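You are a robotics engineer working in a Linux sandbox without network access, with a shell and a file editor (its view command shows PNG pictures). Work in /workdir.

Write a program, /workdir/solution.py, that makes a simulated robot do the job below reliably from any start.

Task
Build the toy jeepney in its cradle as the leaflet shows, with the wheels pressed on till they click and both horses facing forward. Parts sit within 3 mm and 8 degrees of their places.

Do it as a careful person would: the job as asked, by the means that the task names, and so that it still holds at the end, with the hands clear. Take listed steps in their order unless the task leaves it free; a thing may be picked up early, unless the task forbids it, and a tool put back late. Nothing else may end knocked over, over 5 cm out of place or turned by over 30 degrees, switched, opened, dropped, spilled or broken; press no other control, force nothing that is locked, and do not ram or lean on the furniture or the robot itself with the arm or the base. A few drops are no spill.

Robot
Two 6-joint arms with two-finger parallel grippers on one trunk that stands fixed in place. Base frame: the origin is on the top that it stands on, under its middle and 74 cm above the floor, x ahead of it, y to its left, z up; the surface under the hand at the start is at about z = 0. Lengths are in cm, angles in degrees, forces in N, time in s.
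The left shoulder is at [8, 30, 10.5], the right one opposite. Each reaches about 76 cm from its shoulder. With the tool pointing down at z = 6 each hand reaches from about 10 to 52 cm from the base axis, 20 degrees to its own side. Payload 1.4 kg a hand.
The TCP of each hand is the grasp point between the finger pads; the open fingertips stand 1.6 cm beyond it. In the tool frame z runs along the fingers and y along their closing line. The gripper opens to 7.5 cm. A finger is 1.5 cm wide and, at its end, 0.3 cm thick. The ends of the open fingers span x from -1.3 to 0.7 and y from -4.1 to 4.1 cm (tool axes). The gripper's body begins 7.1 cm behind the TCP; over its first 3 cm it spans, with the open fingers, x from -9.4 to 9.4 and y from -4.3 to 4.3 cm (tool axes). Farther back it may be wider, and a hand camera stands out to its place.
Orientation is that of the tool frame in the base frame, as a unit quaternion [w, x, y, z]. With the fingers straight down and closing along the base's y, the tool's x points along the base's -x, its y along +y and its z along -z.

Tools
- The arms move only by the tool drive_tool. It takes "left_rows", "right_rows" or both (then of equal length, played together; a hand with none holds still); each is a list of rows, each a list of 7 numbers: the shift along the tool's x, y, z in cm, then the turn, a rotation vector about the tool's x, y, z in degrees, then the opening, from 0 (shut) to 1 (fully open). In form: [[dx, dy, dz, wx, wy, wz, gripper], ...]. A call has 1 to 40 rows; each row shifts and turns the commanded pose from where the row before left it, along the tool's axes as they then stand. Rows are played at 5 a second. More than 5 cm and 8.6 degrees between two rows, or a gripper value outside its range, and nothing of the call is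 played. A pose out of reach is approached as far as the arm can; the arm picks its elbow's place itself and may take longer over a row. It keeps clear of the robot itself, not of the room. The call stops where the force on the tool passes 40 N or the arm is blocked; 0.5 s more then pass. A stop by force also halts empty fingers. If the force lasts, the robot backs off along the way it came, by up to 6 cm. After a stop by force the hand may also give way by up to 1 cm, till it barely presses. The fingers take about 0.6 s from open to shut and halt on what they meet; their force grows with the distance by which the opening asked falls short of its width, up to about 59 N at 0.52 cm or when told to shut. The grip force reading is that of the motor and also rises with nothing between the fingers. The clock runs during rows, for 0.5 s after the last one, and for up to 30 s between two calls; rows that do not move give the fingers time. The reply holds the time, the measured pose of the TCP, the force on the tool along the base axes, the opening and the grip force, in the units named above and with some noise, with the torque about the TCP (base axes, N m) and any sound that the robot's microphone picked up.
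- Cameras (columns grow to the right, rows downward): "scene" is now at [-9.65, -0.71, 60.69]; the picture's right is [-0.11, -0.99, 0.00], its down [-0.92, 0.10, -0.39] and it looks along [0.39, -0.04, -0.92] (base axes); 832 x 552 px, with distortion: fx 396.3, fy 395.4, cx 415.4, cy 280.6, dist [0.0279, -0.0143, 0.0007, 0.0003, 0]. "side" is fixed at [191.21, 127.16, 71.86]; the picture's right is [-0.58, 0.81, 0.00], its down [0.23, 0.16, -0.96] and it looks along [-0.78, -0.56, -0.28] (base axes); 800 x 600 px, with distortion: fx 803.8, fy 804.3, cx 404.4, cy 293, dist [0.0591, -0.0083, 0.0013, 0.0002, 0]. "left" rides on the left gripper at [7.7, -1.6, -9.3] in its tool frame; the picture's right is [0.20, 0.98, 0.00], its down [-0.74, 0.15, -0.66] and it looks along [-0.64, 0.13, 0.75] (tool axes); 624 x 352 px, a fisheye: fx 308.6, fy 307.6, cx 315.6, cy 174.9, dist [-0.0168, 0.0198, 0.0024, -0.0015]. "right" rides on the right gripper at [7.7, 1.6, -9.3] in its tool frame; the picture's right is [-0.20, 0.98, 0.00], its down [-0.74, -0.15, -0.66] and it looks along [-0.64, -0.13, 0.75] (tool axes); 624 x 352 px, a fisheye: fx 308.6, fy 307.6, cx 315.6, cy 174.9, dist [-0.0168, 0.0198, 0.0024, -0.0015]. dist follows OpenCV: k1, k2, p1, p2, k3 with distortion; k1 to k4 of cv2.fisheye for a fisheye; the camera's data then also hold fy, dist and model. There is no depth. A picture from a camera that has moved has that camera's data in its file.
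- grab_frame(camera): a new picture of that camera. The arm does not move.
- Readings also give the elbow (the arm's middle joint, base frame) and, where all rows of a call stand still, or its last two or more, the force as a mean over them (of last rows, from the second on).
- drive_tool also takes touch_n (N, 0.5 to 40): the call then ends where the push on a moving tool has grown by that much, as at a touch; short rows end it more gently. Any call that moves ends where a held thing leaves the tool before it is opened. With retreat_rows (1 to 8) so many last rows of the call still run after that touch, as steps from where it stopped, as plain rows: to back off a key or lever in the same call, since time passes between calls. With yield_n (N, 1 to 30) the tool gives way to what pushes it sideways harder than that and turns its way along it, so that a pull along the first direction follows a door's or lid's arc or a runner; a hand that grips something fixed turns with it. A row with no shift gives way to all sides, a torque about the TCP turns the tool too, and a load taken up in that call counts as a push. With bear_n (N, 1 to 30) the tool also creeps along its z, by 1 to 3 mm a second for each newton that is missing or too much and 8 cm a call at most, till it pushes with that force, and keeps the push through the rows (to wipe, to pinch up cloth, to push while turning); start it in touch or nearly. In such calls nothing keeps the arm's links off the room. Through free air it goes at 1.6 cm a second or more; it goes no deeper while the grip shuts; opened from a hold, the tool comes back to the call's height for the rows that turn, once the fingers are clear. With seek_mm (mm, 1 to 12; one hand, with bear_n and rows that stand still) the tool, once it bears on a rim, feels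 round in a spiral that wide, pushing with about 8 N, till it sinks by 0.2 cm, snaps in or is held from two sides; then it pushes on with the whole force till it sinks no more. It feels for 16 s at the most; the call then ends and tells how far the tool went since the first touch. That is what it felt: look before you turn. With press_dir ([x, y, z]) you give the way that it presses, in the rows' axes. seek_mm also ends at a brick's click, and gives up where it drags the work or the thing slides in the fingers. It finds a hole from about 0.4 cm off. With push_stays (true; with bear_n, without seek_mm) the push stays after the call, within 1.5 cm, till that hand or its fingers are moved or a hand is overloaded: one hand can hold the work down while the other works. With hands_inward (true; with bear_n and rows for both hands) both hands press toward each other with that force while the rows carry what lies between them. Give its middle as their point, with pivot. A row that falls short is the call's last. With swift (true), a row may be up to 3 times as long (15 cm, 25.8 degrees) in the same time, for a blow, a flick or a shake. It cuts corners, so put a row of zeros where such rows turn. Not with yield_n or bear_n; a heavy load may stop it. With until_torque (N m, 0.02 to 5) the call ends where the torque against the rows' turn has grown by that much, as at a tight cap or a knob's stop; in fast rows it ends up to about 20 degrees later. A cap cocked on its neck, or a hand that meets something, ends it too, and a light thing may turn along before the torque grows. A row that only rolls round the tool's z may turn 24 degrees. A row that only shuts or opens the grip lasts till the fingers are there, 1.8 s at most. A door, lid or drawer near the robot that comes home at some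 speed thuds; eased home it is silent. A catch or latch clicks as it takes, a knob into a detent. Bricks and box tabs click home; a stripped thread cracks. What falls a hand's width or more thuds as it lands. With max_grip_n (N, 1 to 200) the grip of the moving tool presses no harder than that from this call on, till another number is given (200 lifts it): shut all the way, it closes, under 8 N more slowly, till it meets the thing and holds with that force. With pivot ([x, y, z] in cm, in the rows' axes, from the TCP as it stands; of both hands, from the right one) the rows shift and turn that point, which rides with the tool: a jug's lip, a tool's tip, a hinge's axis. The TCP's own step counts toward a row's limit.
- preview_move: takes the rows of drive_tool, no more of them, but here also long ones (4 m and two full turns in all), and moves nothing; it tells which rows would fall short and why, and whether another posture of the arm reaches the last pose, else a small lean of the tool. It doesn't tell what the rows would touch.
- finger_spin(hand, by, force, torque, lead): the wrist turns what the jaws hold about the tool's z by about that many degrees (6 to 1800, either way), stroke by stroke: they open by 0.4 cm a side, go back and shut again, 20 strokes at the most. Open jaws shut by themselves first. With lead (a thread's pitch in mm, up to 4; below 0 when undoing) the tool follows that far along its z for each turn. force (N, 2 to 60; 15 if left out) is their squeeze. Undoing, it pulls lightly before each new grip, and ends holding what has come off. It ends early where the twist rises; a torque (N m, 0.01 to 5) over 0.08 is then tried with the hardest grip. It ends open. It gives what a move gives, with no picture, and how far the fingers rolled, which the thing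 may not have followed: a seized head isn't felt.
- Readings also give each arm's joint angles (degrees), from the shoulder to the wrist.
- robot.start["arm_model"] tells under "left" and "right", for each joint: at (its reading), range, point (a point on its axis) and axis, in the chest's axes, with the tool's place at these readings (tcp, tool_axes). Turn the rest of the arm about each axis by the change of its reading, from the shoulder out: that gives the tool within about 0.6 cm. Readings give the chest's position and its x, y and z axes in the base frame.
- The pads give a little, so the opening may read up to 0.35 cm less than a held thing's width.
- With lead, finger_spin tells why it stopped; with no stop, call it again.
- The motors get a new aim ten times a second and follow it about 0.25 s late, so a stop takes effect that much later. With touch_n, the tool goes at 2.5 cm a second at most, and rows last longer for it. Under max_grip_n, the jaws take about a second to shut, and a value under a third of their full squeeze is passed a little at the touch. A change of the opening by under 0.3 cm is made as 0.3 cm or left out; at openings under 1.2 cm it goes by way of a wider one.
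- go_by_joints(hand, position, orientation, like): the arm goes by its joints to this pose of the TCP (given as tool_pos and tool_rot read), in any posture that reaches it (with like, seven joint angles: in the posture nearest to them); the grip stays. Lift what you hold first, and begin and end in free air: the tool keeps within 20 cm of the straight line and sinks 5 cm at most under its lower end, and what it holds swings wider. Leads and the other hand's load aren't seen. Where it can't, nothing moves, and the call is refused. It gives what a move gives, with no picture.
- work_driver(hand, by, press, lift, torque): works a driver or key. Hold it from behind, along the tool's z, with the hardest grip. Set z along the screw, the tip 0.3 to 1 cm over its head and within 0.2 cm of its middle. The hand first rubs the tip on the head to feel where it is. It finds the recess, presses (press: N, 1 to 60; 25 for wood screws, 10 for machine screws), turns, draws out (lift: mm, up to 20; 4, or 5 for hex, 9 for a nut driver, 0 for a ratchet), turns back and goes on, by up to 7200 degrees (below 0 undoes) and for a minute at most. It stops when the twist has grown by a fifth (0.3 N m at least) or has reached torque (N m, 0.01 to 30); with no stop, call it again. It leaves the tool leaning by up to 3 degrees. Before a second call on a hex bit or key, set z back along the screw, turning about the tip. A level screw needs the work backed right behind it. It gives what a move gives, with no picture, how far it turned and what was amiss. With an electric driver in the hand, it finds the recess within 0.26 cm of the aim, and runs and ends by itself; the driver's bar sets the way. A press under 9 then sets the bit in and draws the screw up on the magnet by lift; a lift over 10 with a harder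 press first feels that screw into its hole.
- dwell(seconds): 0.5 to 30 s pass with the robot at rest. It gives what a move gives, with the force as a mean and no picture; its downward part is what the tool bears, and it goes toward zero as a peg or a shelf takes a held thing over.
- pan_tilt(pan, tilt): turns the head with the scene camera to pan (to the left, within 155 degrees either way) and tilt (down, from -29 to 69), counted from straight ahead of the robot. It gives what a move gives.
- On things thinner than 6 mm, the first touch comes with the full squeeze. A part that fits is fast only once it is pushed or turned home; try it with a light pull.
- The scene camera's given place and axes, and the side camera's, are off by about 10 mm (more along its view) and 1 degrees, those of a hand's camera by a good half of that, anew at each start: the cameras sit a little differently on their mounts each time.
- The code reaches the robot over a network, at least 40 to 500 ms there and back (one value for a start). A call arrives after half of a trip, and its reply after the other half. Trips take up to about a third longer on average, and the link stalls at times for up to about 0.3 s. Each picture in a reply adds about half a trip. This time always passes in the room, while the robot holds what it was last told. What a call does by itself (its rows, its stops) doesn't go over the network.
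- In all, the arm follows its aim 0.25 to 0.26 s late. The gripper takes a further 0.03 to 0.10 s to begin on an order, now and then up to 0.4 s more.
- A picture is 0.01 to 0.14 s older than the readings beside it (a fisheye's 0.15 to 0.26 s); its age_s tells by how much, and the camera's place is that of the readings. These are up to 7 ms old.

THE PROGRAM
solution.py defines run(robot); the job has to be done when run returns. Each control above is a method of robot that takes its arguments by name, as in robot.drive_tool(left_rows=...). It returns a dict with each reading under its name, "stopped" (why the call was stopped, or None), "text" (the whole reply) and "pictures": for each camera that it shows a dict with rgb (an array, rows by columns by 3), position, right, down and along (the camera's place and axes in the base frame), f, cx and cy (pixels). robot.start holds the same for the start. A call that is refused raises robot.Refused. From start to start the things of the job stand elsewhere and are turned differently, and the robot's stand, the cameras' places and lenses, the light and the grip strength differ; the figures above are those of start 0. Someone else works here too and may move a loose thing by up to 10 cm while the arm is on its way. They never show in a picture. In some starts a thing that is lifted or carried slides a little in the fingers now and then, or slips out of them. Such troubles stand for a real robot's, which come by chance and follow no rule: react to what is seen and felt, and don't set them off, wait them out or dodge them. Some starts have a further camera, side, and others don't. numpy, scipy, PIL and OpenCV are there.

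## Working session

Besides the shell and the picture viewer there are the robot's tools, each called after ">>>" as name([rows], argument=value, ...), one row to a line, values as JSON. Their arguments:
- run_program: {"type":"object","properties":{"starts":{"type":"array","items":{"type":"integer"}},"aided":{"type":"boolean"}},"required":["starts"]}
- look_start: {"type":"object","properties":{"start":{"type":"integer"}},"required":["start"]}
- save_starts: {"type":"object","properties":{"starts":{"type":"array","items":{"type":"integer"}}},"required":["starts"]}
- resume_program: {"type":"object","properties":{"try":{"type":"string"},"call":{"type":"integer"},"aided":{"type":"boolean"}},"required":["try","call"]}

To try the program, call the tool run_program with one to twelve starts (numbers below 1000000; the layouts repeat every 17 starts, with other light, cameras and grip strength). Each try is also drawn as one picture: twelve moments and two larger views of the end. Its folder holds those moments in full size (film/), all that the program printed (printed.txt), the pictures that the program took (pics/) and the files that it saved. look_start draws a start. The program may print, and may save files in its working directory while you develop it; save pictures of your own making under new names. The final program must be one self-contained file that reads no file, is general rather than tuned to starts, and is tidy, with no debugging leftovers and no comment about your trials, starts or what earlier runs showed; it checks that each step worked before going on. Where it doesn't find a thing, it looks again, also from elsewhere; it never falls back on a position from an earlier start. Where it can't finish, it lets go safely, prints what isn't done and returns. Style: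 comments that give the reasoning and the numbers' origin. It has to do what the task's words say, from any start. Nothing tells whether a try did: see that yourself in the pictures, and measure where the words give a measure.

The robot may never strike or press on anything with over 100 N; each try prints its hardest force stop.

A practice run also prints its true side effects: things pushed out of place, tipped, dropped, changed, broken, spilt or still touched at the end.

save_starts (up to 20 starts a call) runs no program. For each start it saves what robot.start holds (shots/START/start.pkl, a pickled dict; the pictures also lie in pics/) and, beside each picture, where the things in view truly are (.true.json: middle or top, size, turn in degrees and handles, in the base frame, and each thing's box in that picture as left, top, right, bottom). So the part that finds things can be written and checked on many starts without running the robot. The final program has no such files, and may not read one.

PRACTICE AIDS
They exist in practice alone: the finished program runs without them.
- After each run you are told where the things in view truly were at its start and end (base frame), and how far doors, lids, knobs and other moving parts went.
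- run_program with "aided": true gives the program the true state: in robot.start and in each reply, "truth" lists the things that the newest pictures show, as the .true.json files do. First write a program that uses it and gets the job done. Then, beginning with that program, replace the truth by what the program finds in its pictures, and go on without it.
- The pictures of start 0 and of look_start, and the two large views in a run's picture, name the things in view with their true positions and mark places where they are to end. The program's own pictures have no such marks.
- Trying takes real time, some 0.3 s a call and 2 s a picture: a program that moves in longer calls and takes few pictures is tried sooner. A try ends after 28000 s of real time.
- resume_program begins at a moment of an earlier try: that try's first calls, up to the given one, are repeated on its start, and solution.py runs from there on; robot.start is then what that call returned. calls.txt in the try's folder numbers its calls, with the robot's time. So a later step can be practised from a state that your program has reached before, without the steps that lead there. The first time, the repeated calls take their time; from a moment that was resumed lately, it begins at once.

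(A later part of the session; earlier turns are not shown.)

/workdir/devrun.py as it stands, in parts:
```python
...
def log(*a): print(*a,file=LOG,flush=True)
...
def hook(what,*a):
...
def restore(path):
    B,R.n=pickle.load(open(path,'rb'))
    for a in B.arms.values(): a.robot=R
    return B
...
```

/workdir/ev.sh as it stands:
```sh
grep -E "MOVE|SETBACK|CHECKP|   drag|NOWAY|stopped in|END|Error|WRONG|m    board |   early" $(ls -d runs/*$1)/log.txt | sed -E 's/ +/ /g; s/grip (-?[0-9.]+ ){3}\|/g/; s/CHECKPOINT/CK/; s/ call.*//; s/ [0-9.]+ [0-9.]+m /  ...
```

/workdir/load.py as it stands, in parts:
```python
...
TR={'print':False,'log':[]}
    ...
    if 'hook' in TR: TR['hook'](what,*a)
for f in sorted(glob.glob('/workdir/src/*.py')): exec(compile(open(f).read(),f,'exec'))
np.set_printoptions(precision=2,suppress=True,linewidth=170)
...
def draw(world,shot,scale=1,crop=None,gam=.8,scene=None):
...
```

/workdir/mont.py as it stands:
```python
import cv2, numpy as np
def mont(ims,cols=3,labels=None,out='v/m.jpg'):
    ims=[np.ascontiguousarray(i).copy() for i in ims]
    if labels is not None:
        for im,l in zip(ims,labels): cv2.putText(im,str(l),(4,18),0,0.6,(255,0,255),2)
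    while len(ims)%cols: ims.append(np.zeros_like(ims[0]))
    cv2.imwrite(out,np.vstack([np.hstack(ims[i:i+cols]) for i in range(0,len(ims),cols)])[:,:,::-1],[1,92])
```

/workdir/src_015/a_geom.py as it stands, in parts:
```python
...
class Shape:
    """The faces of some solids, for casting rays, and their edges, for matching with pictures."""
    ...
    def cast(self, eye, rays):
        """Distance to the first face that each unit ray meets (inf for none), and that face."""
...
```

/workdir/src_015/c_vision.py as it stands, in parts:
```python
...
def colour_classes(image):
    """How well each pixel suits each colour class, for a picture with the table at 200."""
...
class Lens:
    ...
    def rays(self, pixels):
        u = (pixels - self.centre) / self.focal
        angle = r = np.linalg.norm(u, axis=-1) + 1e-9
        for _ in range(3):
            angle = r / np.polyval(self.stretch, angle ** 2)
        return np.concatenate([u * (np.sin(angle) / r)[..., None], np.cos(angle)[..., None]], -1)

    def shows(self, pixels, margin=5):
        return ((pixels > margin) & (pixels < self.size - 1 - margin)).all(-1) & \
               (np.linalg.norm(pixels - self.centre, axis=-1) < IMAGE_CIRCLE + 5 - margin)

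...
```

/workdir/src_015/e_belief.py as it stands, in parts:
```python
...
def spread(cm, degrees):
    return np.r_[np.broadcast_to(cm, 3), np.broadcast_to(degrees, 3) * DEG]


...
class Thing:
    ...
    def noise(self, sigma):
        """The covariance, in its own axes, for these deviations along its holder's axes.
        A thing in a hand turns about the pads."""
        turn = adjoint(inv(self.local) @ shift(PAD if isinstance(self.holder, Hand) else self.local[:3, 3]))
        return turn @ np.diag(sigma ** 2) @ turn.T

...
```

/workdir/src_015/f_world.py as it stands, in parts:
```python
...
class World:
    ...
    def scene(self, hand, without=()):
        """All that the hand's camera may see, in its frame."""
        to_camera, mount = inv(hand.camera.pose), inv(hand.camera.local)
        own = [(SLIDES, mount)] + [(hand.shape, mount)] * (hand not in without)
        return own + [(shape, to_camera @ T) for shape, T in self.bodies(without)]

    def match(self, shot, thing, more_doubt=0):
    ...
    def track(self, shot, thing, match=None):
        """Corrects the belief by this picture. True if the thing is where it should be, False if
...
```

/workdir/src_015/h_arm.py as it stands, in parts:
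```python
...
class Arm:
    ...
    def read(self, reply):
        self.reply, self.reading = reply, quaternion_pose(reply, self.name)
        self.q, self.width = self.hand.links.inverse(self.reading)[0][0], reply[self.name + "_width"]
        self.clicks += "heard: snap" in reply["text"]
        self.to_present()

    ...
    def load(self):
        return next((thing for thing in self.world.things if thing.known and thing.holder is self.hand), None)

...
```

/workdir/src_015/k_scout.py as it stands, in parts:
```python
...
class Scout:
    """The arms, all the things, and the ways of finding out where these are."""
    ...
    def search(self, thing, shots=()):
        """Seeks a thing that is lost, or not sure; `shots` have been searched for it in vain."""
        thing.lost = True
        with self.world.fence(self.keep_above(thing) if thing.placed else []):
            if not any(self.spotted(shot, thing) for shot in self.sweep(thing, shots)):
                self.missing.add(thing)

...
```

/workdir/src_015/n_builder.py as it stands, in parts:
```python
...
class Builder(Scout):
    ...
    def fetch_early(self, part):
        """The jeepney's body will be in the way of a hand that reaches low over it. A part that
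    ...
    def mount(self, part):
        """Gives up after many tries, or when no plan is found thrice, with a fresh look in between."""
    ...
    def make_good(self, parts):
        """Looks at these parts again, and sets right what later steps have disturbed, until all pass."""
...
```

View /workdir/v/m.jpg

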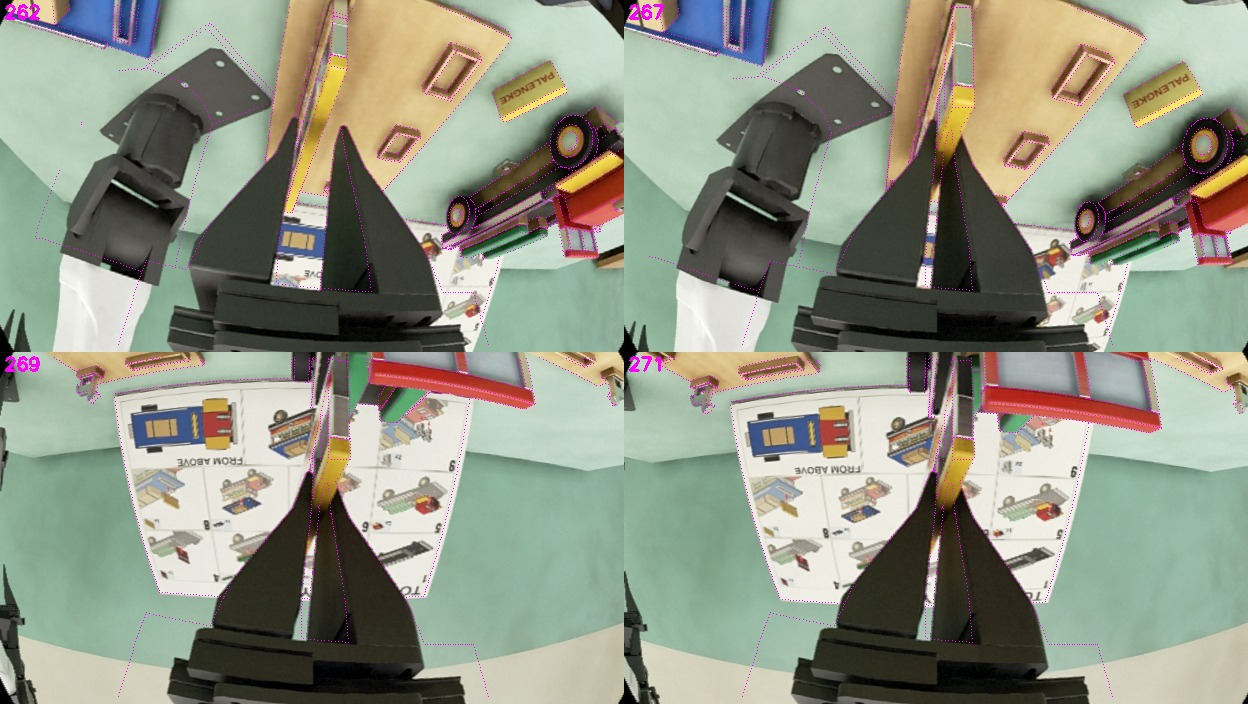

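```bash
cd /workdir; cat rec.py; echo ----; cat t62.py; echo ----; cat ov.py; echo; echo ----; cat zm.py; ls runs/015_start85 | head -20 | tr '\n' ' '; du -sh runs; df -h /workdir | tail -1
```

```text
import pickle,glob
def rec(run):
    run=glob.glob(f'/workdir/runs/*{run}')[-1]; f=open(run+'/rec.pkl','rb'); L=[]
    while True:
        try: L.append(pickle.load(f))
        except EOFError: return run,L
----
from devrun import *
import devrun
class N: pass
devrun.R=N()
B=restore(f'runs/{sys.argv[1]}/ck_{sys.argv[2]}.pkl'); W=B.world
for t in W.things: print(t.kind,t.known,getattr(t.holder,'kind',None),f(t.pose[:3,3],1),f'{yaw_of(t.pose)/DEG:.0f}') if t.placed and t.holder is None else 0
for H in W.hands.values(): print(H.name,H.links.foot,H.parking/DEG)
part,seat=B.steps()[int(sys.argv[2])]
P=Planner(W,part); L=P.leaves(seat); print('take',P.take.min(1),'leave',L.min(1),'direct',(P.take+L).min(1)); m=P.next_move(seat); print(m.cost)
----
# overlays of looks: ov.py run n1 n2 ... [x=scale] [c=x,y,w,h] [raw] [cols=3]
from load import *
a=sys.argv[2:]; o=dict(x.split('=') for x in a if '=' in x); run=glob.glob(f'/workdir/runs/*{sys.argv[1]}')[-1]; ims=[]; ns=[x for x in a if x.isdigit()]
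sc=float(o.get('x',1)); crop=eval(o['c']) if 'c' in o else None
for n in ns:
    im,lens,scene=pickle.load(open(f'{run}/o{int(n):04d}.pkl','rb')); lens.image=im
    ims.append(draw(None,Shot(None,None,None,lens),sc,crop,float(o.get('g',.75)),[] if 'raw' in a else [(Shape(s),T) for s,T in scene]))
mont(ims,int(o.get('cols',3)),ns)

----
# zoomed overlays around a kind: zm.py run kind n1 n2 ... [x=6] [r=32]
from load import *
a=sys.argv[3:]; o=dict(x.split('=') for x in a if '=' in x); kind=sys.argv[2]; ims=[]; labels=[]; sc=int(o.get('x',5)); r=int(o.get('r',32)); run=sys.argv[1]
for n in [x for x in a if '=' not in x]:
    if ':' in n: run,n=n.split(':'); run='015_start'+run
    im,lens,scene=pickle.load(open(glob.glob(f'/workdir/runs/*{run}')[-1]+f'/o{int(n):04d}.pkl','rb')); lens.image=im; sc_=[(Shape(s),T) for s,T in scene]
    c=[(np.linalg.norm(lens.project(apply(T,s.centre))-(312,130)),lens.project(apply(T,s.centre))) for s,T in sc_ if len(s.solids)==len(SHAPES[kind].solids) and abs(s.radius-SHAPES[kind].radius)<1e-6]
    x,y=(min(c,key=lambda t:t[0])[1] if c else np.array([312,110])).astype(int); crop=(max(x-r,0),max(y-r,0),2*r,2*r)
    ims+=[draw(None,Shot(None,None,None,lens),sc,crop,.9,s) for s in ([],sc_)]; labels+=[n,n]
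mont(ims,int(o.get('cols',6)),labels)
calls.txt ck_0.pkl ck_1.pkl ck_2.pkl ck_3.pkl ck_4.pkl ck_5.pkl ck_6.pkl ck_7.pkl ck_8.pkl film film.png log.txt o0021.pkl o0023.pkl o0025.pkl o0027.pkl o0032.pkl o0034.pkl o0036.pkl 15G	runs
/dev/vda        252G   18G   64G  22% /
```

```bash
cd /workdir; sed -i "s#glob.glob('/workdir/src/\*.py')#glob.glob('/workdir/'+os.environ.get('SRC','src')+'/*.py')#" load.py
cat > replay.py <<'E'
"""SRC=src_015 python replay.py RUN n1 n2.. : replays from the checkpoint before, dumps (B, shot, things) just before the study of call n to /tmp/rp/RUN_n.pkl"""
from devrun import *
import devrun,re
run=glob.glob(f'/workdir/runs/*{sys.argv[1]}')[-1]; ns=sorted(map(int,sys.argv[2:])); os.makedirs('/tmp/rp',exist_ok=True)
cks=[(int(c),k) for k,c in re.findall(r'CHECKPOINT (\d+) call (\d+)',open(run+'/log.txt').read())]
n0,k0=max(c for c in cks if c[0]<ns[0])
class Done(BaseException): pass
class P:
    class Refused(Exception): pass
    def __init__(s):
        s.f=open(run+'/rec.pkl','rb'); s.start=pickle.load(s.f)[2]; s.t0=time.time(); s.truth={}; s.clock=0
        for _ in range(n0): pickle.load(s.f)
    def __getattr__(s,k):
        if k.startswith('__') or k=='ch': raise AttributeError(k)
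        def call(**a):
            if s.n>=ns[-1]: raise Done
            kk,aa,r=pickle.load(s.f); s.n+=1
            if kk!=k or set(a)!=set(aa): print('DIVERGED at',s.n); raise Done
            s.truth=r.get('truth',s.truth); return r
        return call
devrun.R=R=P(); devrun.LOG=open('/tmp/rp/log.txt','w'); os.chdir('/tmp/rp'); TR['hook']=lambda w,*a:None if w=='step' else hook(w,*a)
B=restore(f'{run}/ck_{k0}.pkl'); _study=Scout.study
def study(s,shot,*things):
    if R.n in ns:
        for a in s.arms.values(): a.robot=None
        pickle.dump((s,shot,things,R.truth),open(f'/tmp/rp/{sys.argv[1]}_{R.n}.pkl','wb'))
        for a in s.arms.values(): a.robot=R
    return _study(s,shot,*things)
Scout.study=study; parts=list(B.seats)
try:
    for part in parts[int(k0):]:
        if part is parts[8]:
            for small in parts[-3:]: B.fetch_early(small)
        B.mount(part)
    B.make_good(sorted(parts[6:], key=lambda part: part is not B.roof))
except Done: pass
E
export OMP_NUM_THREADS=1 OPENBLAS_NUM_THREADS=1; time SRC=src_015 python replay.py 015_start85 267; grep -E "^ *267" /tmp/rp/log.txt | cut -c1-250
cat > t75.py <<'E'
from load import *
B,shot,things,truth=pickle.load(open('/tmp/rp/015_start85_267.pkl','rb')); W=B.world; p=things[0]
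W.track(shot,shot.hand); ims=[]
for sig in (None,*SLID):
    m=W.match(shot,p,0 if sig is None else p.noise(sig)); print(m.score,m.surprise,m.length,m.step/spread(1,1))
    ims.append(draw(W,shot,3,(250,0,130,200),scene=[(p.shape,m.pose)]+m.scene[1:]))
ims.append(draw(W,shot,3,(250,0,130,200),scene=[]))
mont(ims,4,list('abcd'))
E
python t75.py
```

```text
 267    0.0   0.7m   look hand 0.67/0.8/651, chassis 0.47/0.7/595, wheel 0.53/1.9/348, panel 0.53/5.1/147, right board 0.78/1.6/647, roof 0.72/0.9/289, sign 0.94/0.9/222 || true -3.6 -25.5 5.1 yaw 3 err -2.09 0.29 -2.89
0.4127270672824017 1.404019780056234 285.1334791918017 [ 0.03 -0.11 -0.01 -0.88 -0.1  -0.18]
0.3866007959703831 1.3080035816986175 286.5111721690115 [-0.08 -0.11 -0.09 -1.03  1.09  0.  ]
0.46600805256834965 2.348776934451236 220.53000000000003 [-1.   -0.04 -1.   -3.1   8.88  2.67]
real	0m43.887s
user	0m42.947s
sys	0m0.416s
```

View /workdir/v/m.jpg

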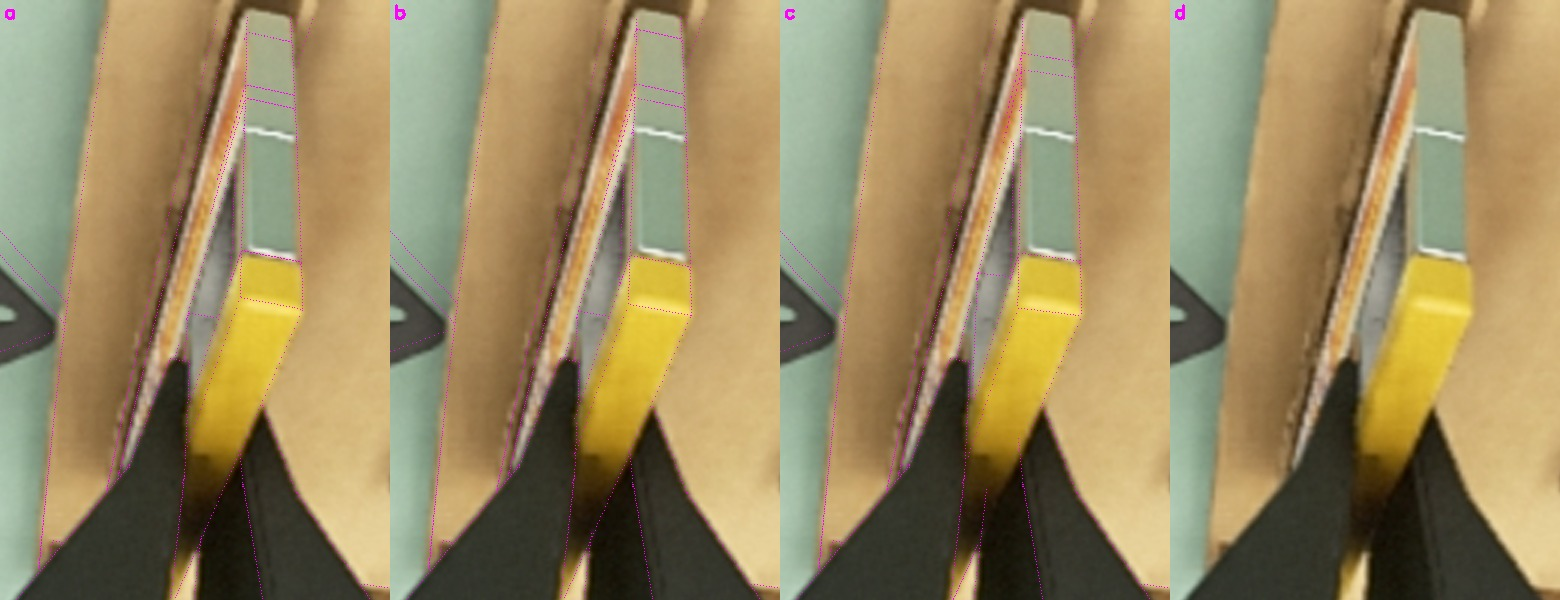

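```bash
cd /workdir; export OMP_NUM_THREADS=1; sed -n 40,130p src/a_geom.py; cat > t76.py <<'E'
import re,glob,sys
for d in sorted(glob.glob('/workdir/runs/01[345]_*')):
    mv=None; held=False; out=[]
    for l in open(d+'/log.txt'):
        if ' MOVE ' in l: mv=l.split('MOVE ')[1].split()[0]; held=False
        if 'gripped' in l: held=True
        if ' rows ' in l and held and re.search(r' w (\S+)',l) is None: pass
        if 'LEFT' in l or 'CHECKPOINT' in l: held=False
        m=re.search(r'err (\S+) (\S+) (\S+)',l)
        if m and held and ' look ' in l:
            e=[float(x) for x in m.groups()]
            if max(map(abs,e))>0.45: out.append(f"{l.split()[0]}:{mv}{e}")
    if out: print(d[14:],' '.join(out[:7]),len(out))
E
python t76.py | cut -c1-330
```

```text
def flat(x, y, yaw, z=0.0):
    return pose(rot([0, 0, yaw]), (x, y, z))


def inv(T):
    return pose(T[:3, :3].T, -T[:3, :3].T @ T[:3, 3])


def apply(T, P):
    return np.asarray(P) @ T[:3, :3].T + T[:3, 3]


def twist(d):
    """The pose for a small step d = (shift, rotation vector)."""
    return pose(rot(d[3:]), d[:3])


def untwist(T):
    return np.r_[T[:3, 3], rotvec(T[:3, :3])]


def adjoint(T):
    """Turns a small step in T's own axes into the same step in the axes that T is given in."""
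    R = T[:3, :3]
    return np.block([[R, np.cross(T[:3, 3], R.T).T], [np.zeros((3, 3)), R]])


def yaw_of(T):
    return np.arctan2(T[1, 0] - T[0, 1], T[0, 0] + T[1, 1])


def unit(v):
    return v / (np.linalg.norm(v, axis=-1, keepdims=True) + 1e-12)


# ----------------------------------------------------------------------------------------------
# Shapes: every thing is a union of convex solids, each with a colour class.
# ----------------------------------------------------------------------------------------------
TABLE, BLACK, CHROME, WOOD, RED, YELLOW, BLUE, GREEN, ANY, FINGER, PAPER, LIGHT, CREAM = range(13)


def prism(outline, axis, lo, hi, colour, far=None, smooth=False):
    """An outline in the two other axes, drawn out along `axis`; `far` is its shape at `hi`."""
    rings = [np.insert(np.array(o, float), axis, v, axis=1)
             for o, v in ((outline, lo), (outline if far is None else far, hi))]
    return rings[0], rings[1], colour, smooth


def box(x0, x1, y0, y1, z0, z1, colour):
    return prism([(x0, y0), (x1, y0), (x1, y1), (x0, y1)], 2, z0, z1, colour)


def rod(centre, radius, axis, lo, hi, colour, far=None, sides=12):
    a = (np.arange(sides) + 0.5) * 2 * np.pi / sides
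    ring = np.c_[np.cos(a), np.sin(a)] / np.sqrt(np.cos(np.pi / sides))
    return prism(centre + radius * ring, axis, lo, hi, colour,
                 centre + (far or radius) * ring, smooth=True)


def mirroring(floor, outside, top=CHROME):
    """The colours of a chrome box's faces: upright ones show the floor that lies before them."""
    return [floor, floor, outside, floor, top, top]


def socket(x, y, half_x, half_y, wall, z0, z1, floor, top=CHROME, flush=0):
    """Four walls round an opening. The one towards y = `flush` stands at the floor's very edge."""
    X, Y = half_x + wall, half_y + wall
    return [box(x - X, x + X, y + s * half_y, y + s * Y, z0, z1, mirroring(floor, top if s == flush else floor, top))
            for s in (-1, 1)] + \
           [box(x + s * half_x, x + s * X, y - half_y, y + half_y, z0, z1, mirroring(floor, floor, top)) for s in (-1, 1)]


def moved(solids, T):
    return [(apply(T, a), apply(T, b), *rest) for a, b, *rest in solids]


class Shape:
    """The faces of some solids, for casting rays, and their edges, for matching with pictures."""

    def __init__(self, solids):
        self.solids = solids
        normals, offsets, colours, first, edges = [], [], [], [], []
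        for index, (a, b, colour, smooth) in enumerate(solids):
            n, k = len(a), sum(map(len, normals))
            a1, b1 = np.roll(a, -1, 0), np.roll(b, -1, 0)
            N = unit(np.vstack([np.cross(b1 - a, b - a1), np.cross(a, a1).sum(0), np.cross(b, b1).sum(0)]))
            on = np.vstack([(a + a1 + b + b1) / 4, a.mean(0), b.mean(0)])
            N *= np.sign(((on - (a + b).mean(0) / 2) * N).sum(1))[:, None]
            normals.append(N)
            offsets.append((N * on).sum(1))
013_start36 407:panel[-0.14, -0.48, 0.06] 417:panel[2.4, -1.28, 1.21] 431:panel[3.34, -0.01, 1.2] 3
013_start39 466:sign[0.09, -0.65, -0.05] 478:sign[0.06, -0.57, -0.14] 2
013_start41 297:panel[-0.21, -0.3, -0.56] 332:roof[-0.05, -0.47, 0.1] 334:roof[-0.19, -0.31, -0.63] 3
013_start42 406:roof[0.47, 0.17, -0.02] 1
013_start43 303:roof[0.49, 0.02, 0.02] 322:roof[0.48, -0.04, -0.06] 2
013_start50 234:wheel[-0.52, 0.19, -0.03] 342:bench[-0.05, -0.01, -0.51] 346:bench[-0.03, -0.09, -0.59] 357:bench[0.05, -0.08, -0.49] 397:bench[-2.94, 0.54, -0.43] 399:bench[0.69, 0.54, -0.67] 404:bench[0.67, 0.39, -0.57] 14
014_start76 282:roof[0.5, 0.22, -0.16] 1
014_start82 159:bench[0.54, -0.09, 0.03] 226:bonnet[0.55, 0.16, -0.05] 2
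015_start101 454:sign[-0.32, 0.6, 0.77] 470:horse[0.02, -0.09, -1.15] 472:horse[-0.43, 0.21, 2.94] 480:horse[-0.41, 0.1, 2.82] 570:panel[-0.24, 0.12, 0.53] 572:panel[-0.02, 0.06, 0.85] 632:roof[0.18, -0.11, 0.47] 9
015_start85 267:panel[-2.09, 0.29, -2.89] 269:panel[-0.37, 0.82, -3.47] 271:panel[-0.28, 0.81, -3.45] 281:panel[-0.98, 4.16, 3.56] 4
015_start87 240:bench[1.17, 0.89, -0.04] 242:bench[-0.23, 1.47, -0.09] 311:bonnet[0.46, 0.08, 0.01] 3
015_start93 242:bonnet[-1.81, -0.95, 0.02] 519:panel[0.58, 0.04, -0.53] 2
015_start94 190:bench[0.06, -0.34, -0.61] 1
015_start97 430:bonnet[0.11, 0.23, 1.17] 432:bonnet[0.1, 0.37, 1.15] 2
015_start98 144:bench[-0.4, -0.02, -0.46] 1
015_start99 282:bonnet[-0.56, 0.1, -0.15] 291:bonnet[-0.61, 0.11, -0.13] 2
```

```bash
cd /workdir; export OMP_NUM_THREADS=1; grep -E "look.*panel" runs/015_start87/log.txt | awk '{print $1, $0}' | grep -oE "^[0-9]+|panel!? [0-9.]+/[0-9.]+/[0-9]+" | tr '\n' ' ' | sed -E 's/ ([0-9]+) panel/\n\1 panel/g' | awk -F'[ /]' '$5>700' | head -12
```

```text
368 panel 0.47/1.3/726 panel 0.70/0.5/287
370 panel 0.52/1.0/877 panel 0.71/0.6/295
379 panel 0.63/1.1/836 panel 0.49/0.3/354
381 panel 0.42/1.0/995 panel 0.56/0.3/938
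385 panel 0.56/1.9/1006 panel 0.47/1.3/930
497 panel 0.62/1.6/835 panel! 0.09/1.5/421
499 panel 0.63/1.3/858 panel! 0.06/2.3/253
554 panel 0.63/1.0/811
588 panel 0.62/0.4/809
```

```bash
cd /workdir; export OMP_NUM_THREADS=1; python ov.py 015_start87 381 385 554 588 cols=2 x=2.5 c=160,0,310,190 raw
```

```text
(no output)
```

View /workdir/v/m.jpg

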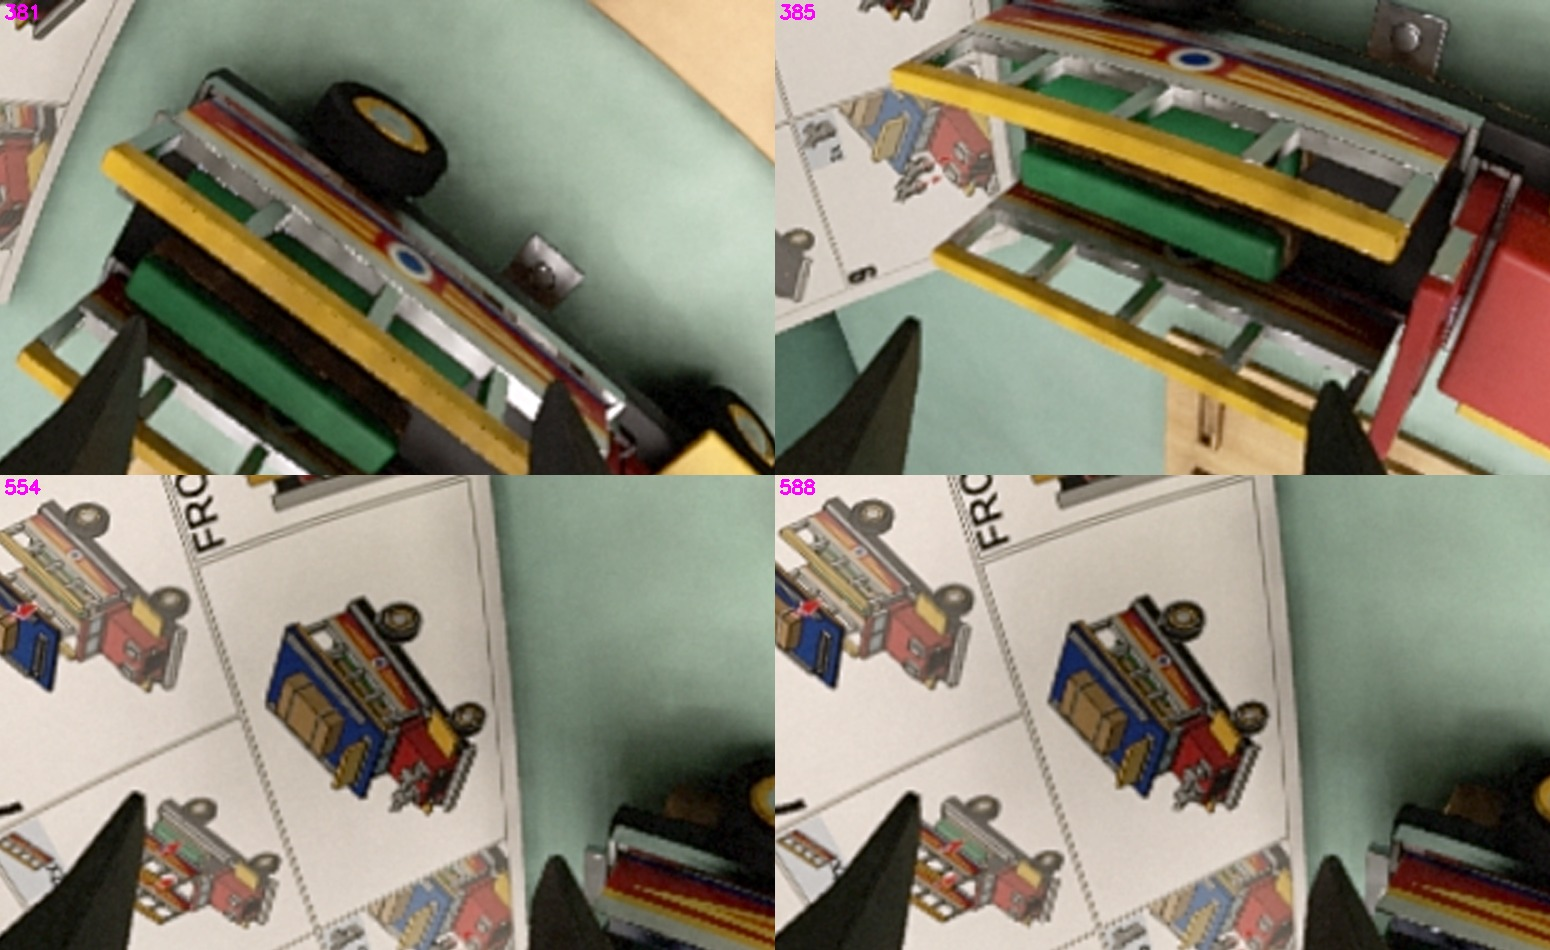

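```bash
cd /workdir; export OMP_NUM_THREADS=1; bash ev.sh 015_start101 | cut -c1-2500; grep -E "^ *(44[0-9]|45[0-9]|46[0-9]|47[0-9]|48[0-4]) " runs/015_start101/log.txt | grep -E "look|MOVE|gripped|LEFT|SETB|seated" | sed -E 's/ +/ /g; s/ [0-9.]+ [0-9.]+m / /; s/look.*((sign|horse)!? [0-9.\/]+).*\|\|/\1/' | cut -c1-150
```

```text
[0] 35 wheel L 0.6 >chassis;[1] 56 wheel L 4.6 >chassis;[2] 95 wheel L 0.5 >chassis;[3] 117 wheel L 1.1 >chassis;[4] 136 bench L 6.2 sk -16 0 3 >chassis; 144 ! the bench sits in the fingers otherwise than planned; 144 bench L 6.3 sk -179 -0 16 >table; 154 bench L 2.6 >chassis; 164 ! the bench sits in the fingers otherwise than planned; 164 bench L 6.3 sk -179 -0 16 >table; 174 bench L 3.2 >chassis;[5] 198 drag 5.55 79.28 28.27 2.60 -6.40 6.32 0.00 -0.70 -2.17 2.60 -1.25 1.70 -0.84; 204 ! the bench is not where it was; 243 ! the bench was not found; 285 ! the bench was not found; 299 drag 4.02 76.92 28.75 2.86 -6.45 6.28 0.00 -3.30 -2.06 2.85 -1.35 1.84 -0.75; 305 ! the bench is not where it was; 316 drag 3.85 79.78 26.39 2.53 -6.45 6.28 0.00 -0.59 -4.58 2.53 -1.56 1.62 -0.94; 329 bench L 13.8 sk 15 0 13 >table; 335 ! the bench is not where it was; 344 drag 7.49 78.88 34.64 3.06 -8.86 1.60 0.00 4.15 -0.88 3.07 -1.66 1.46 -0.85; 364 bench L 9.8 >chassis;[6] 391 windscreen L 2.4 >chassis; 400 board 3.01 1.29 -25.00 10.00 1.30 0.00 10.00 1.49 25.00 10.00;[7] 419 bonnet L 8.2 >chassis;[8] 442 early sign 1.81 5.42; 442 sign L 7.8 sk 3 -0 4 >table; 462 early horse 0.00 0.00; 462 early horse 1.29 2.70; 462 horse L 10.3 >table;NOWAY L [-99.8 -47.34 142.68 47.52 -4.45 -98.88] [ -93.21 15.51 83.73 43.87 -1. -104.63] c; 562 panel L 0.5 >chassis;[9] 584 panel L 0.5 >chassis;[10] 619 roof R 5.5 >table; 636 roof L 0.5 >chassis;[11] 666 sign L 1.6 >roof; 668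 ! the sign is not where it was; 714 ! the sign was not found; 762 ! the sign was not found; 810 ! the sign was not found;END real 7442.818004846573 cpu 680.205533615;
 440 seated -0.06 -0.02 0.07 | -0.1 0.0 0.0 in hand 1.76 -0.01 2.25 | 0.1 -127.4 0.1
 440 seated -0.06 -0.02 0.07 | -0.1 0.0 0.0 in hand 1.76 -0.01 2.25 | 0.1 -127.4 0.1
 442 look hand 0.76/0.4/790, windscreen 0.64/0.7/292, chassis 0.36/1.2/258, wheel 0.62/2.4/97, wheel 0.80/0.2/68, bonnet 0.49/0.4/794, left board 0.47
 442 LEFT bonnet 0.02 0.05 0.02 | 0.2 -0.2 -0.4
 442 MOVE sign left cost 7.8 grip 0.54 0.00 2.43 | 173.9 0.0 -46.6 skew 3 -0 4 to table
 444 sign 0.73/0.7/203 true 15.6 9.0 1.3 yaw 10 err 0.05 -0.09 -0.03
 446 sign 0.62/0.7/278 true 15.6 9.0 1.3 yaw 10 err -1.56 0.03 0.66
 448 sign 0.45/1.2/325 true 15.6 9.0 1.3 yaw 10 err -0.20 -0.33 -0.26
 450 gripped 5.12 of 5.12 off 0.09 -0.07 0.21 | -0.1 0.1 0.1
 452 sign! 0.32/2.6/368 true 15.8 9.0 2.9 yaw 10 err -0.16 -0.29 -0.34
 454 sign! 0.27/2.1/366 true -31.5 2.0 4.0 yaw 97 err -0.32 0.60 0.77
 456 seated -0.04 -0.01 0.71 | 0.1 -0.0 0.2 in hand 0.64 0.00 2.17 | 173.9 0.0 -46.5
 457 seated 0.04 0.10 0.38 | -0.3 0.1 -0.3 in hand 0.64 0.00 2.17 | 173.9 0.0 -46.5
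 458 seated -0.08 -0.09 0.03 | -0.0 0.2 0.4 in hand 0.64 0.00 2.17 | 173.9 0.0 -46.5
 459 seated -0.03 -0.07 -0.11 | -0.2 0.2 0.1 in hand 0.64 0.00 2.17 | 173.9 0.0 -46.5
 460 seated -0.01 -0.04 -0.26 | -0.2 0.2 -0.3 in hand 0.64 0.00 2.17 | 173.9 0.0 -46.5
 462 sign 0.44/1.7/291 true -31.7 2.8 1.3 yaw 98 err -0.20 0.03 0.32
 462 LEFT sign -0.08 0.04 -0.12 | 1.0 0.9 1.8
 462 MOVE horse left cost 10.3 grip -0.71 0.00 2.58 | 0.0 140.0 0.0 skew 0 0 0 to table
 464 horse 0.43/1.6/64 true 5.2 23.3 2.6 yaw 92 err -0.04 -0.06 -1.17
 466 horse 0.44/2.3/64 true 5.2 23.3 2.6 yaw 92 err -0.07 -0.06 -1.16
 468 gripped 0.49 of 0.58 off -0.00 0.08 0.04 | -0.2 0.2 0.1
 470 horse! 0.34/1.5/69 true 5.1 23.5 4.1 yaw 93 err 0.02 -0.09 -1.15
 472 horse 0.50/1.1/69 true -4.7 -35.9 3.9 yaw 45 err -0.43 0.21 2.94
 474 seated -0.06 -0.04 1.09 | -0.4 0.0 0.1 in hand 1.02 -0.01 2.37 | -0.3 -140.0 -0.0
 475 seated -0.01 -0.02 0.83 | -0.1 -0.1 -0.3 in hand 1.02 -0.01 2.37 | -0.3 -140.0 -0.0
 476 seated 0.16 -0.03 0.55 | 0.3 -0.1 -0.2 in hand 1.02 -0.01 2.37 | -0.3 -140.0 -0.0
 477 seated 0.01 0.05 0.23 | 0.4 0.0 0.1 in hand 1.02 -0.01 2.37 | -0.3 -140.0 -0.0
 478 seated 0.12 0.10 0.19 | -0.2 -0.9 0.0 in hand 1.02 -0.01 2.37 | -0.3 -140.0 -0.0
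 480 horse! 0.26/4.0/70 true -4.9 -35.4 1.8 yaw 45 err -0.41 0.10 2.82
 480 LEFT horse 0.13 0.12 0.19 | -0.2 -0.9 0.1
 482 horse! 0.18/1.8/79 true -4.9 -35.4 1.8 yaw 45 err -0.41 0.10 2.82
 482 LEFT horse 0.13 0.12 0.19 | -0.2 -0.9 0.1
 484 horse! 0.23/1.8/56 true -4.9 -35.4 1.8 yaw 45 err -0.41 0.10 2.82
 484 LEFT horse 0.13 0.12 0.19 | -0.2 -0.9 0.1
```

```bash
cd /workdir; export OMP_NUM_THREADS=1; grep -E "^ *(444|446|448|452|454|462|464|466|470|472|564|566|570|572) " runs/015_start101/log.txt | grep look | sed -E 's/ +/ /g; s/ [0-9.]+ [0-9.]+m / /' | cut -c1-330; python ov.py 015_start101 444 446 448 452 454 462 cols=2
```

```text
 444 look hand 0.78/0.4/883, chassis 0.54/0.6/151, bench 0.69/1.6/128, bench 0.54/1.1/122, sign 0.73/0.7/203, left board 0.44/1.5/175 || true 15.6 9.0 1.3 yaw 10 err 0.05 -0.09 -0.03
 446 look hand 0.86/0.5/876, bench 0.49/2.7/491, chassis 0.65/2.8/433, bench! 0.01/0.2/414, wheel! 0.14/1.0/92, sign 0.62/0.7/278, left board 0.46/2.0/322 || true 15.6 9.0 1.3 yaw 10 err -1.56 0.03 0.66
 448 look hand 0.73/0.4/863, bench! 0.09/2.8/477, chassis 0.56/1.0/528, wheel 0.44/4.6/186, bench! 0.10/1.7/41, sign 0.45/1.2/325, left board 0.51/2.6/301 || true 15.6 9.0 1.3 yaw 10 err -0.20 -0.33 -0.26
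 452 look hand 0.79/0.4/636, bench! 0.07/3.4/442, chassis 0.54/1.1/462, wheel 0.48/2.7/212, sign! 0.32/2.6/368, left board 0.49/1.1/205 || true 15.8 9.0 2.9 yaw 10 err -0.16 -0.29 -0.34
 454 look hand 0.78/0.3/642, sign! 0.27/2.1/366 || true -31.5 2.0 4.0 yaw 97 err -0.32 0.60 0.77
 462 look hand 0.74/0.1/776, chassis! 0.21/2.9/104, wheel 0.55/2.6/83, bonnet 0.48/0.3/22, sign 0.44/1.7/291 || true -31.7 2.8 1.3 yaw 98 err -0.20 0.03 0.32
 464 look hand 0.73/0.5/778, left board 0.44/2.2/698, horse 0.43/1.6/64 || true 5.2 23.3 2.6 yaw 92 err -0.04 -0.06 -1.17
 466 look hand 0.71/0.6/778, left board 0.36/1.7/588, horse 0.44/2.3/64 || true 5.2 23.3 2.6 yaw 92 err -0.07 -0.06 -1.16
 470 look hand 0.62/0.8/622, horse! 0.34/1.5/69, left board 0.50/1.5/556 || true 5.1 23.5 4.1 yaw 93 err 0.02 -0.09 -1.15
 472 look hand 0.78/0.9/614, chassis! 0.27/3.8/291, horse 0.50/1.1/69, right board! 0.29/1.8/614, roof 0.82/1.2/1178 || true -4.7 -35.9 3.9 yaw 45 err -0.43 0.21 2.94
 564 look hand 0.71/0.7/720, chassis 0.36/1.0/392, right board 0.54/1.4/616, panel 0.60/1.1/317 || true -14.6 -25.8 3.9 yaw 16 err -0.16 0.10 0.55
 566 look hand 0.65/0.7/718, chassis! 0.34/0.7/367, right board 0.43/0.8/676, panel 0.62/1.4/395 || true -14.6 -25.8 3.9 yaw 16 err -0.15 0.13 0.55
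 570 look hand 0.64/0.9/642, chassis! 0.33/0.7/445, panel 0.46/0.9/434, right board 0.53/1.4/714 || true -14.4 -25.9 5.1 yaw 16 err -0.24 0.12 0.53
 572 look hand 0.65/0.8/646, bench 0.37/1.2/588, chassis 0.44/1.0/289, windscreen 0.65/1.8/192, wheel 0.58/3.1/125, wheel 1.06/1.7/87, panel! 0.28/4.9/380, left board 0.55/1.0/355 || true 4.4 -3.7 9.7 yaw 1 err -0.02 0.06 0.85
```

View /workdir/v/m.jpg

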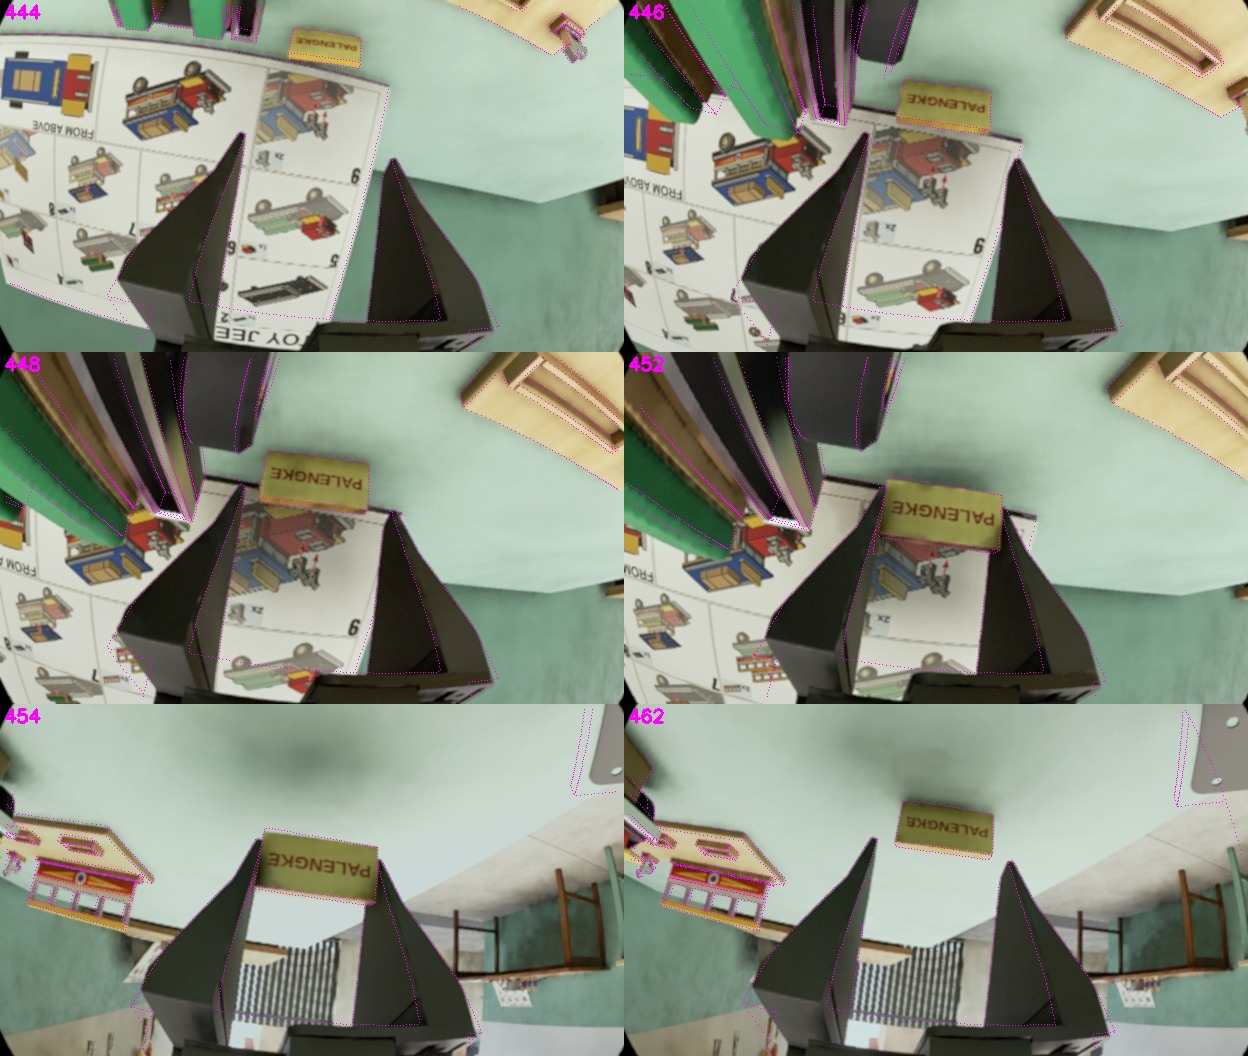

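```bash
cd /workdir; export OMP_NUM_THREADS=1; cat > t77.py <<'E'
# colours of well-tracked things in all looks: per kind/colour class, share of pixels that suit, by run
from load import *
import re
out=collections.defaultdict(list); rng=np.random.default_rng(0)
for d in sorted(glob.glob('/workdir/runs/01[45]_*')):
    fs=sorted(glob.glob(d+'/o*.pkl'))
    for fn in fs[::3]:
        im,lens,scene=pickle.load(open(fn,'rb')); sc=[(Shape(s),T) for s,T in scene]
        hsv=cv2.cvtColor(cv2.GaussianBlur(im.astype(np.float32),(0,0),.6)+4,cv2.COLOR_RGB2HSV); cl=colour_classes(im.astype(np.float32))
        px=np.stack(np.meshgrid(np.arange(10,614,4),np.arange(10,342,4)),-1).reshape(-1,2); px=px[lens.shows(px)]
        dep,who,col,nor=cast(sc,lens.rays(px)); M=np.full((90,160),-1); M[px[:,1]//4,px[:,0]//4]=col+100*who
        inner=(cv2.erode(M.astype(np.float32),np.ones((3,3)))==cv2.dilate(M.astype(np.float32),np.ones((3,3))))[px[:,1]//4,px[:,0]//4]
        for w in np.unique(who[inner&(who>=0)]):
            for c in np.unique(col[inner&(who==w)]):
                i=inner&(who==w)&(col==c)&(dep<35)
                if i.sum()>=8 and c in(RED,YELLOW,BLUE,GREEN,CREAM,WOOD,BLACK):
                    kind=next((k for k,s in SHAPES.items() if len(s.solids)==len(sc[w][0].solids) and abs(s.radius-sc[w][0].radius)<.02),'?')
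                    out[kind,c].append((d[14:],fn[-8:-4],np.mean(cl[px[i,1],px[i,0],c])/255,*np.median(hsv[px[i,1],px[i,0]],axis=0)))
pickle.dump(dict(out),open('/tmp/cols.pkl','wb'))
for k,v in sorted(out.items()):
    a=np.array([x[2:] for x in v]); print(k,len(v),'suit pct 2/10/50',np.percentile(a[:,0],[2,10,50]),'hue',np.percentile(a[:,1],[2,10,50,90,98]).round(),'sat',np.percentile(a[:,2],[2,50,98]),'val',np.percentile(a[:,3],[2,50,98]).round())
E
time timeout 550 python t77.py
```

```text
('bench', np.int64(3)) 177 suit pct 2/10/50 [0.03 0.65 1.  ] hue [29. 31. 36. 42. 50.] sat [0.47 0.59 0.72] val [ 24.  95. 178.]
('bench', np.int64(7)) 633 suit pct 2/10/50 [0.02 0.79 0.99] hue [124. 132. 135. 138. 140.] sat [0.31 0.59 0.7 ] val [ 16. 113. 170.]
('bonnet', np.int64(4)) 531 suit pct 2/10/50 [0.74 0.89 0.99] hue [ 2.  2.  4.  7. 10.] sat [0.46 0.82 0.92] val [ 79. 152. 206.]
('bonnet', np.int64(5)) 493 suit pct 2/10/50 [0.45 0.74 1.  ] hue [34. 39. 44. 48. 54.] sat [0.41 0.72 0.87] val [166. 215. 254.]
('chassis', np.int64(1)) 715 suit pct 2/10/50 [0.73 0.88 1.  ] hue [ 13.  18.  31. 141. 333.] sat [0.03 0.13 0.32] val [12. 39. 97.]
('chassis', np.int64(3)) 204 suit pct 2/10/50 [0.13 0.47 0.9 ] hue [31. 33. 38. 42. 47.] sat [0.41 0.61 0.71] val [ 28.  63. 207.]
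('left board', np.int64(3)) 1542 suit pct 2/10/50 [0.59 0.82 0.98] hue [29. 32. 36. 41. 44.] sat [0.34 0.46 0.56] val [144. 204. 237.]
('panel', np.int64(4)) 381 suit pct 2/10/50 [0.01 0.21 0.37] hue [11. 18. 24. 29. 35.] sat [0.43 0.89 0.93] val [ 62. 121. 168.]
('panel', np.int64(5)) 488 suit pct 2/10/50 [0.34 0.93 1.  ] hue [33. 37. 44. 49. 52.] sat [0.59 0.81 0.92] val [ 75. 201. 257.]
('roof', np.int64(3)) 447 suit pct 2/10/50 [0.54 0.88 1.  ] hue [30. 31. 34. 39. 42.] sat [0.38 0.48 0.56] val [ 38. 172. 224.]
('roof', np.int64(5)) 9 suit pct 2/10/50 [0.38 0.4  0.99] hue [32. 33. 38. 40. 42.] sat [0.8  0.86 0.88] val [ 78. 143. 209.]
('roof', np.int64(6)) 515 suit pct 2/10/50 [0.77 0.97 1.  ] hue [219. 221. 223. 225. 227.] sat [0.35 0.7  0.8 ] val [ 93. 143. 185.]
('sign', np.int64(12)) 354 suit pct 2/10/50 [0.41 0.58 0.87] hue [39. 41. 48. 53. 58.] sat [0.29 0.59 0.82] val [ 66. 161. 259.]
('wheel', np.int64(1)) 1050 suit pct 2/10/50 [1. 1. 1.] hue [ 19.  26.  42. 191. 293.] sat [0.04 0.14 0.32] val [ 8. 20. 48.]
('wheel', np.int64(5)) 2 suit pct 2/10/50 [0.02 0.1  0.5 ] hue [28. 29. 35. 41. 42.] sat [0.76 0.77 0.78] val [ 31.  81. 130.]
('windscreen', np.int64(4)) 384 suit pct 2/10/50 [0.19 0.72 1.  ] hue [ 1.  2.  5.  8. 22.] sat [0.57 0.87 0.92] val [ 30. 133. 223.]
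real	6m1.570s
user	5m43.609s
sys	0m9.183s
```

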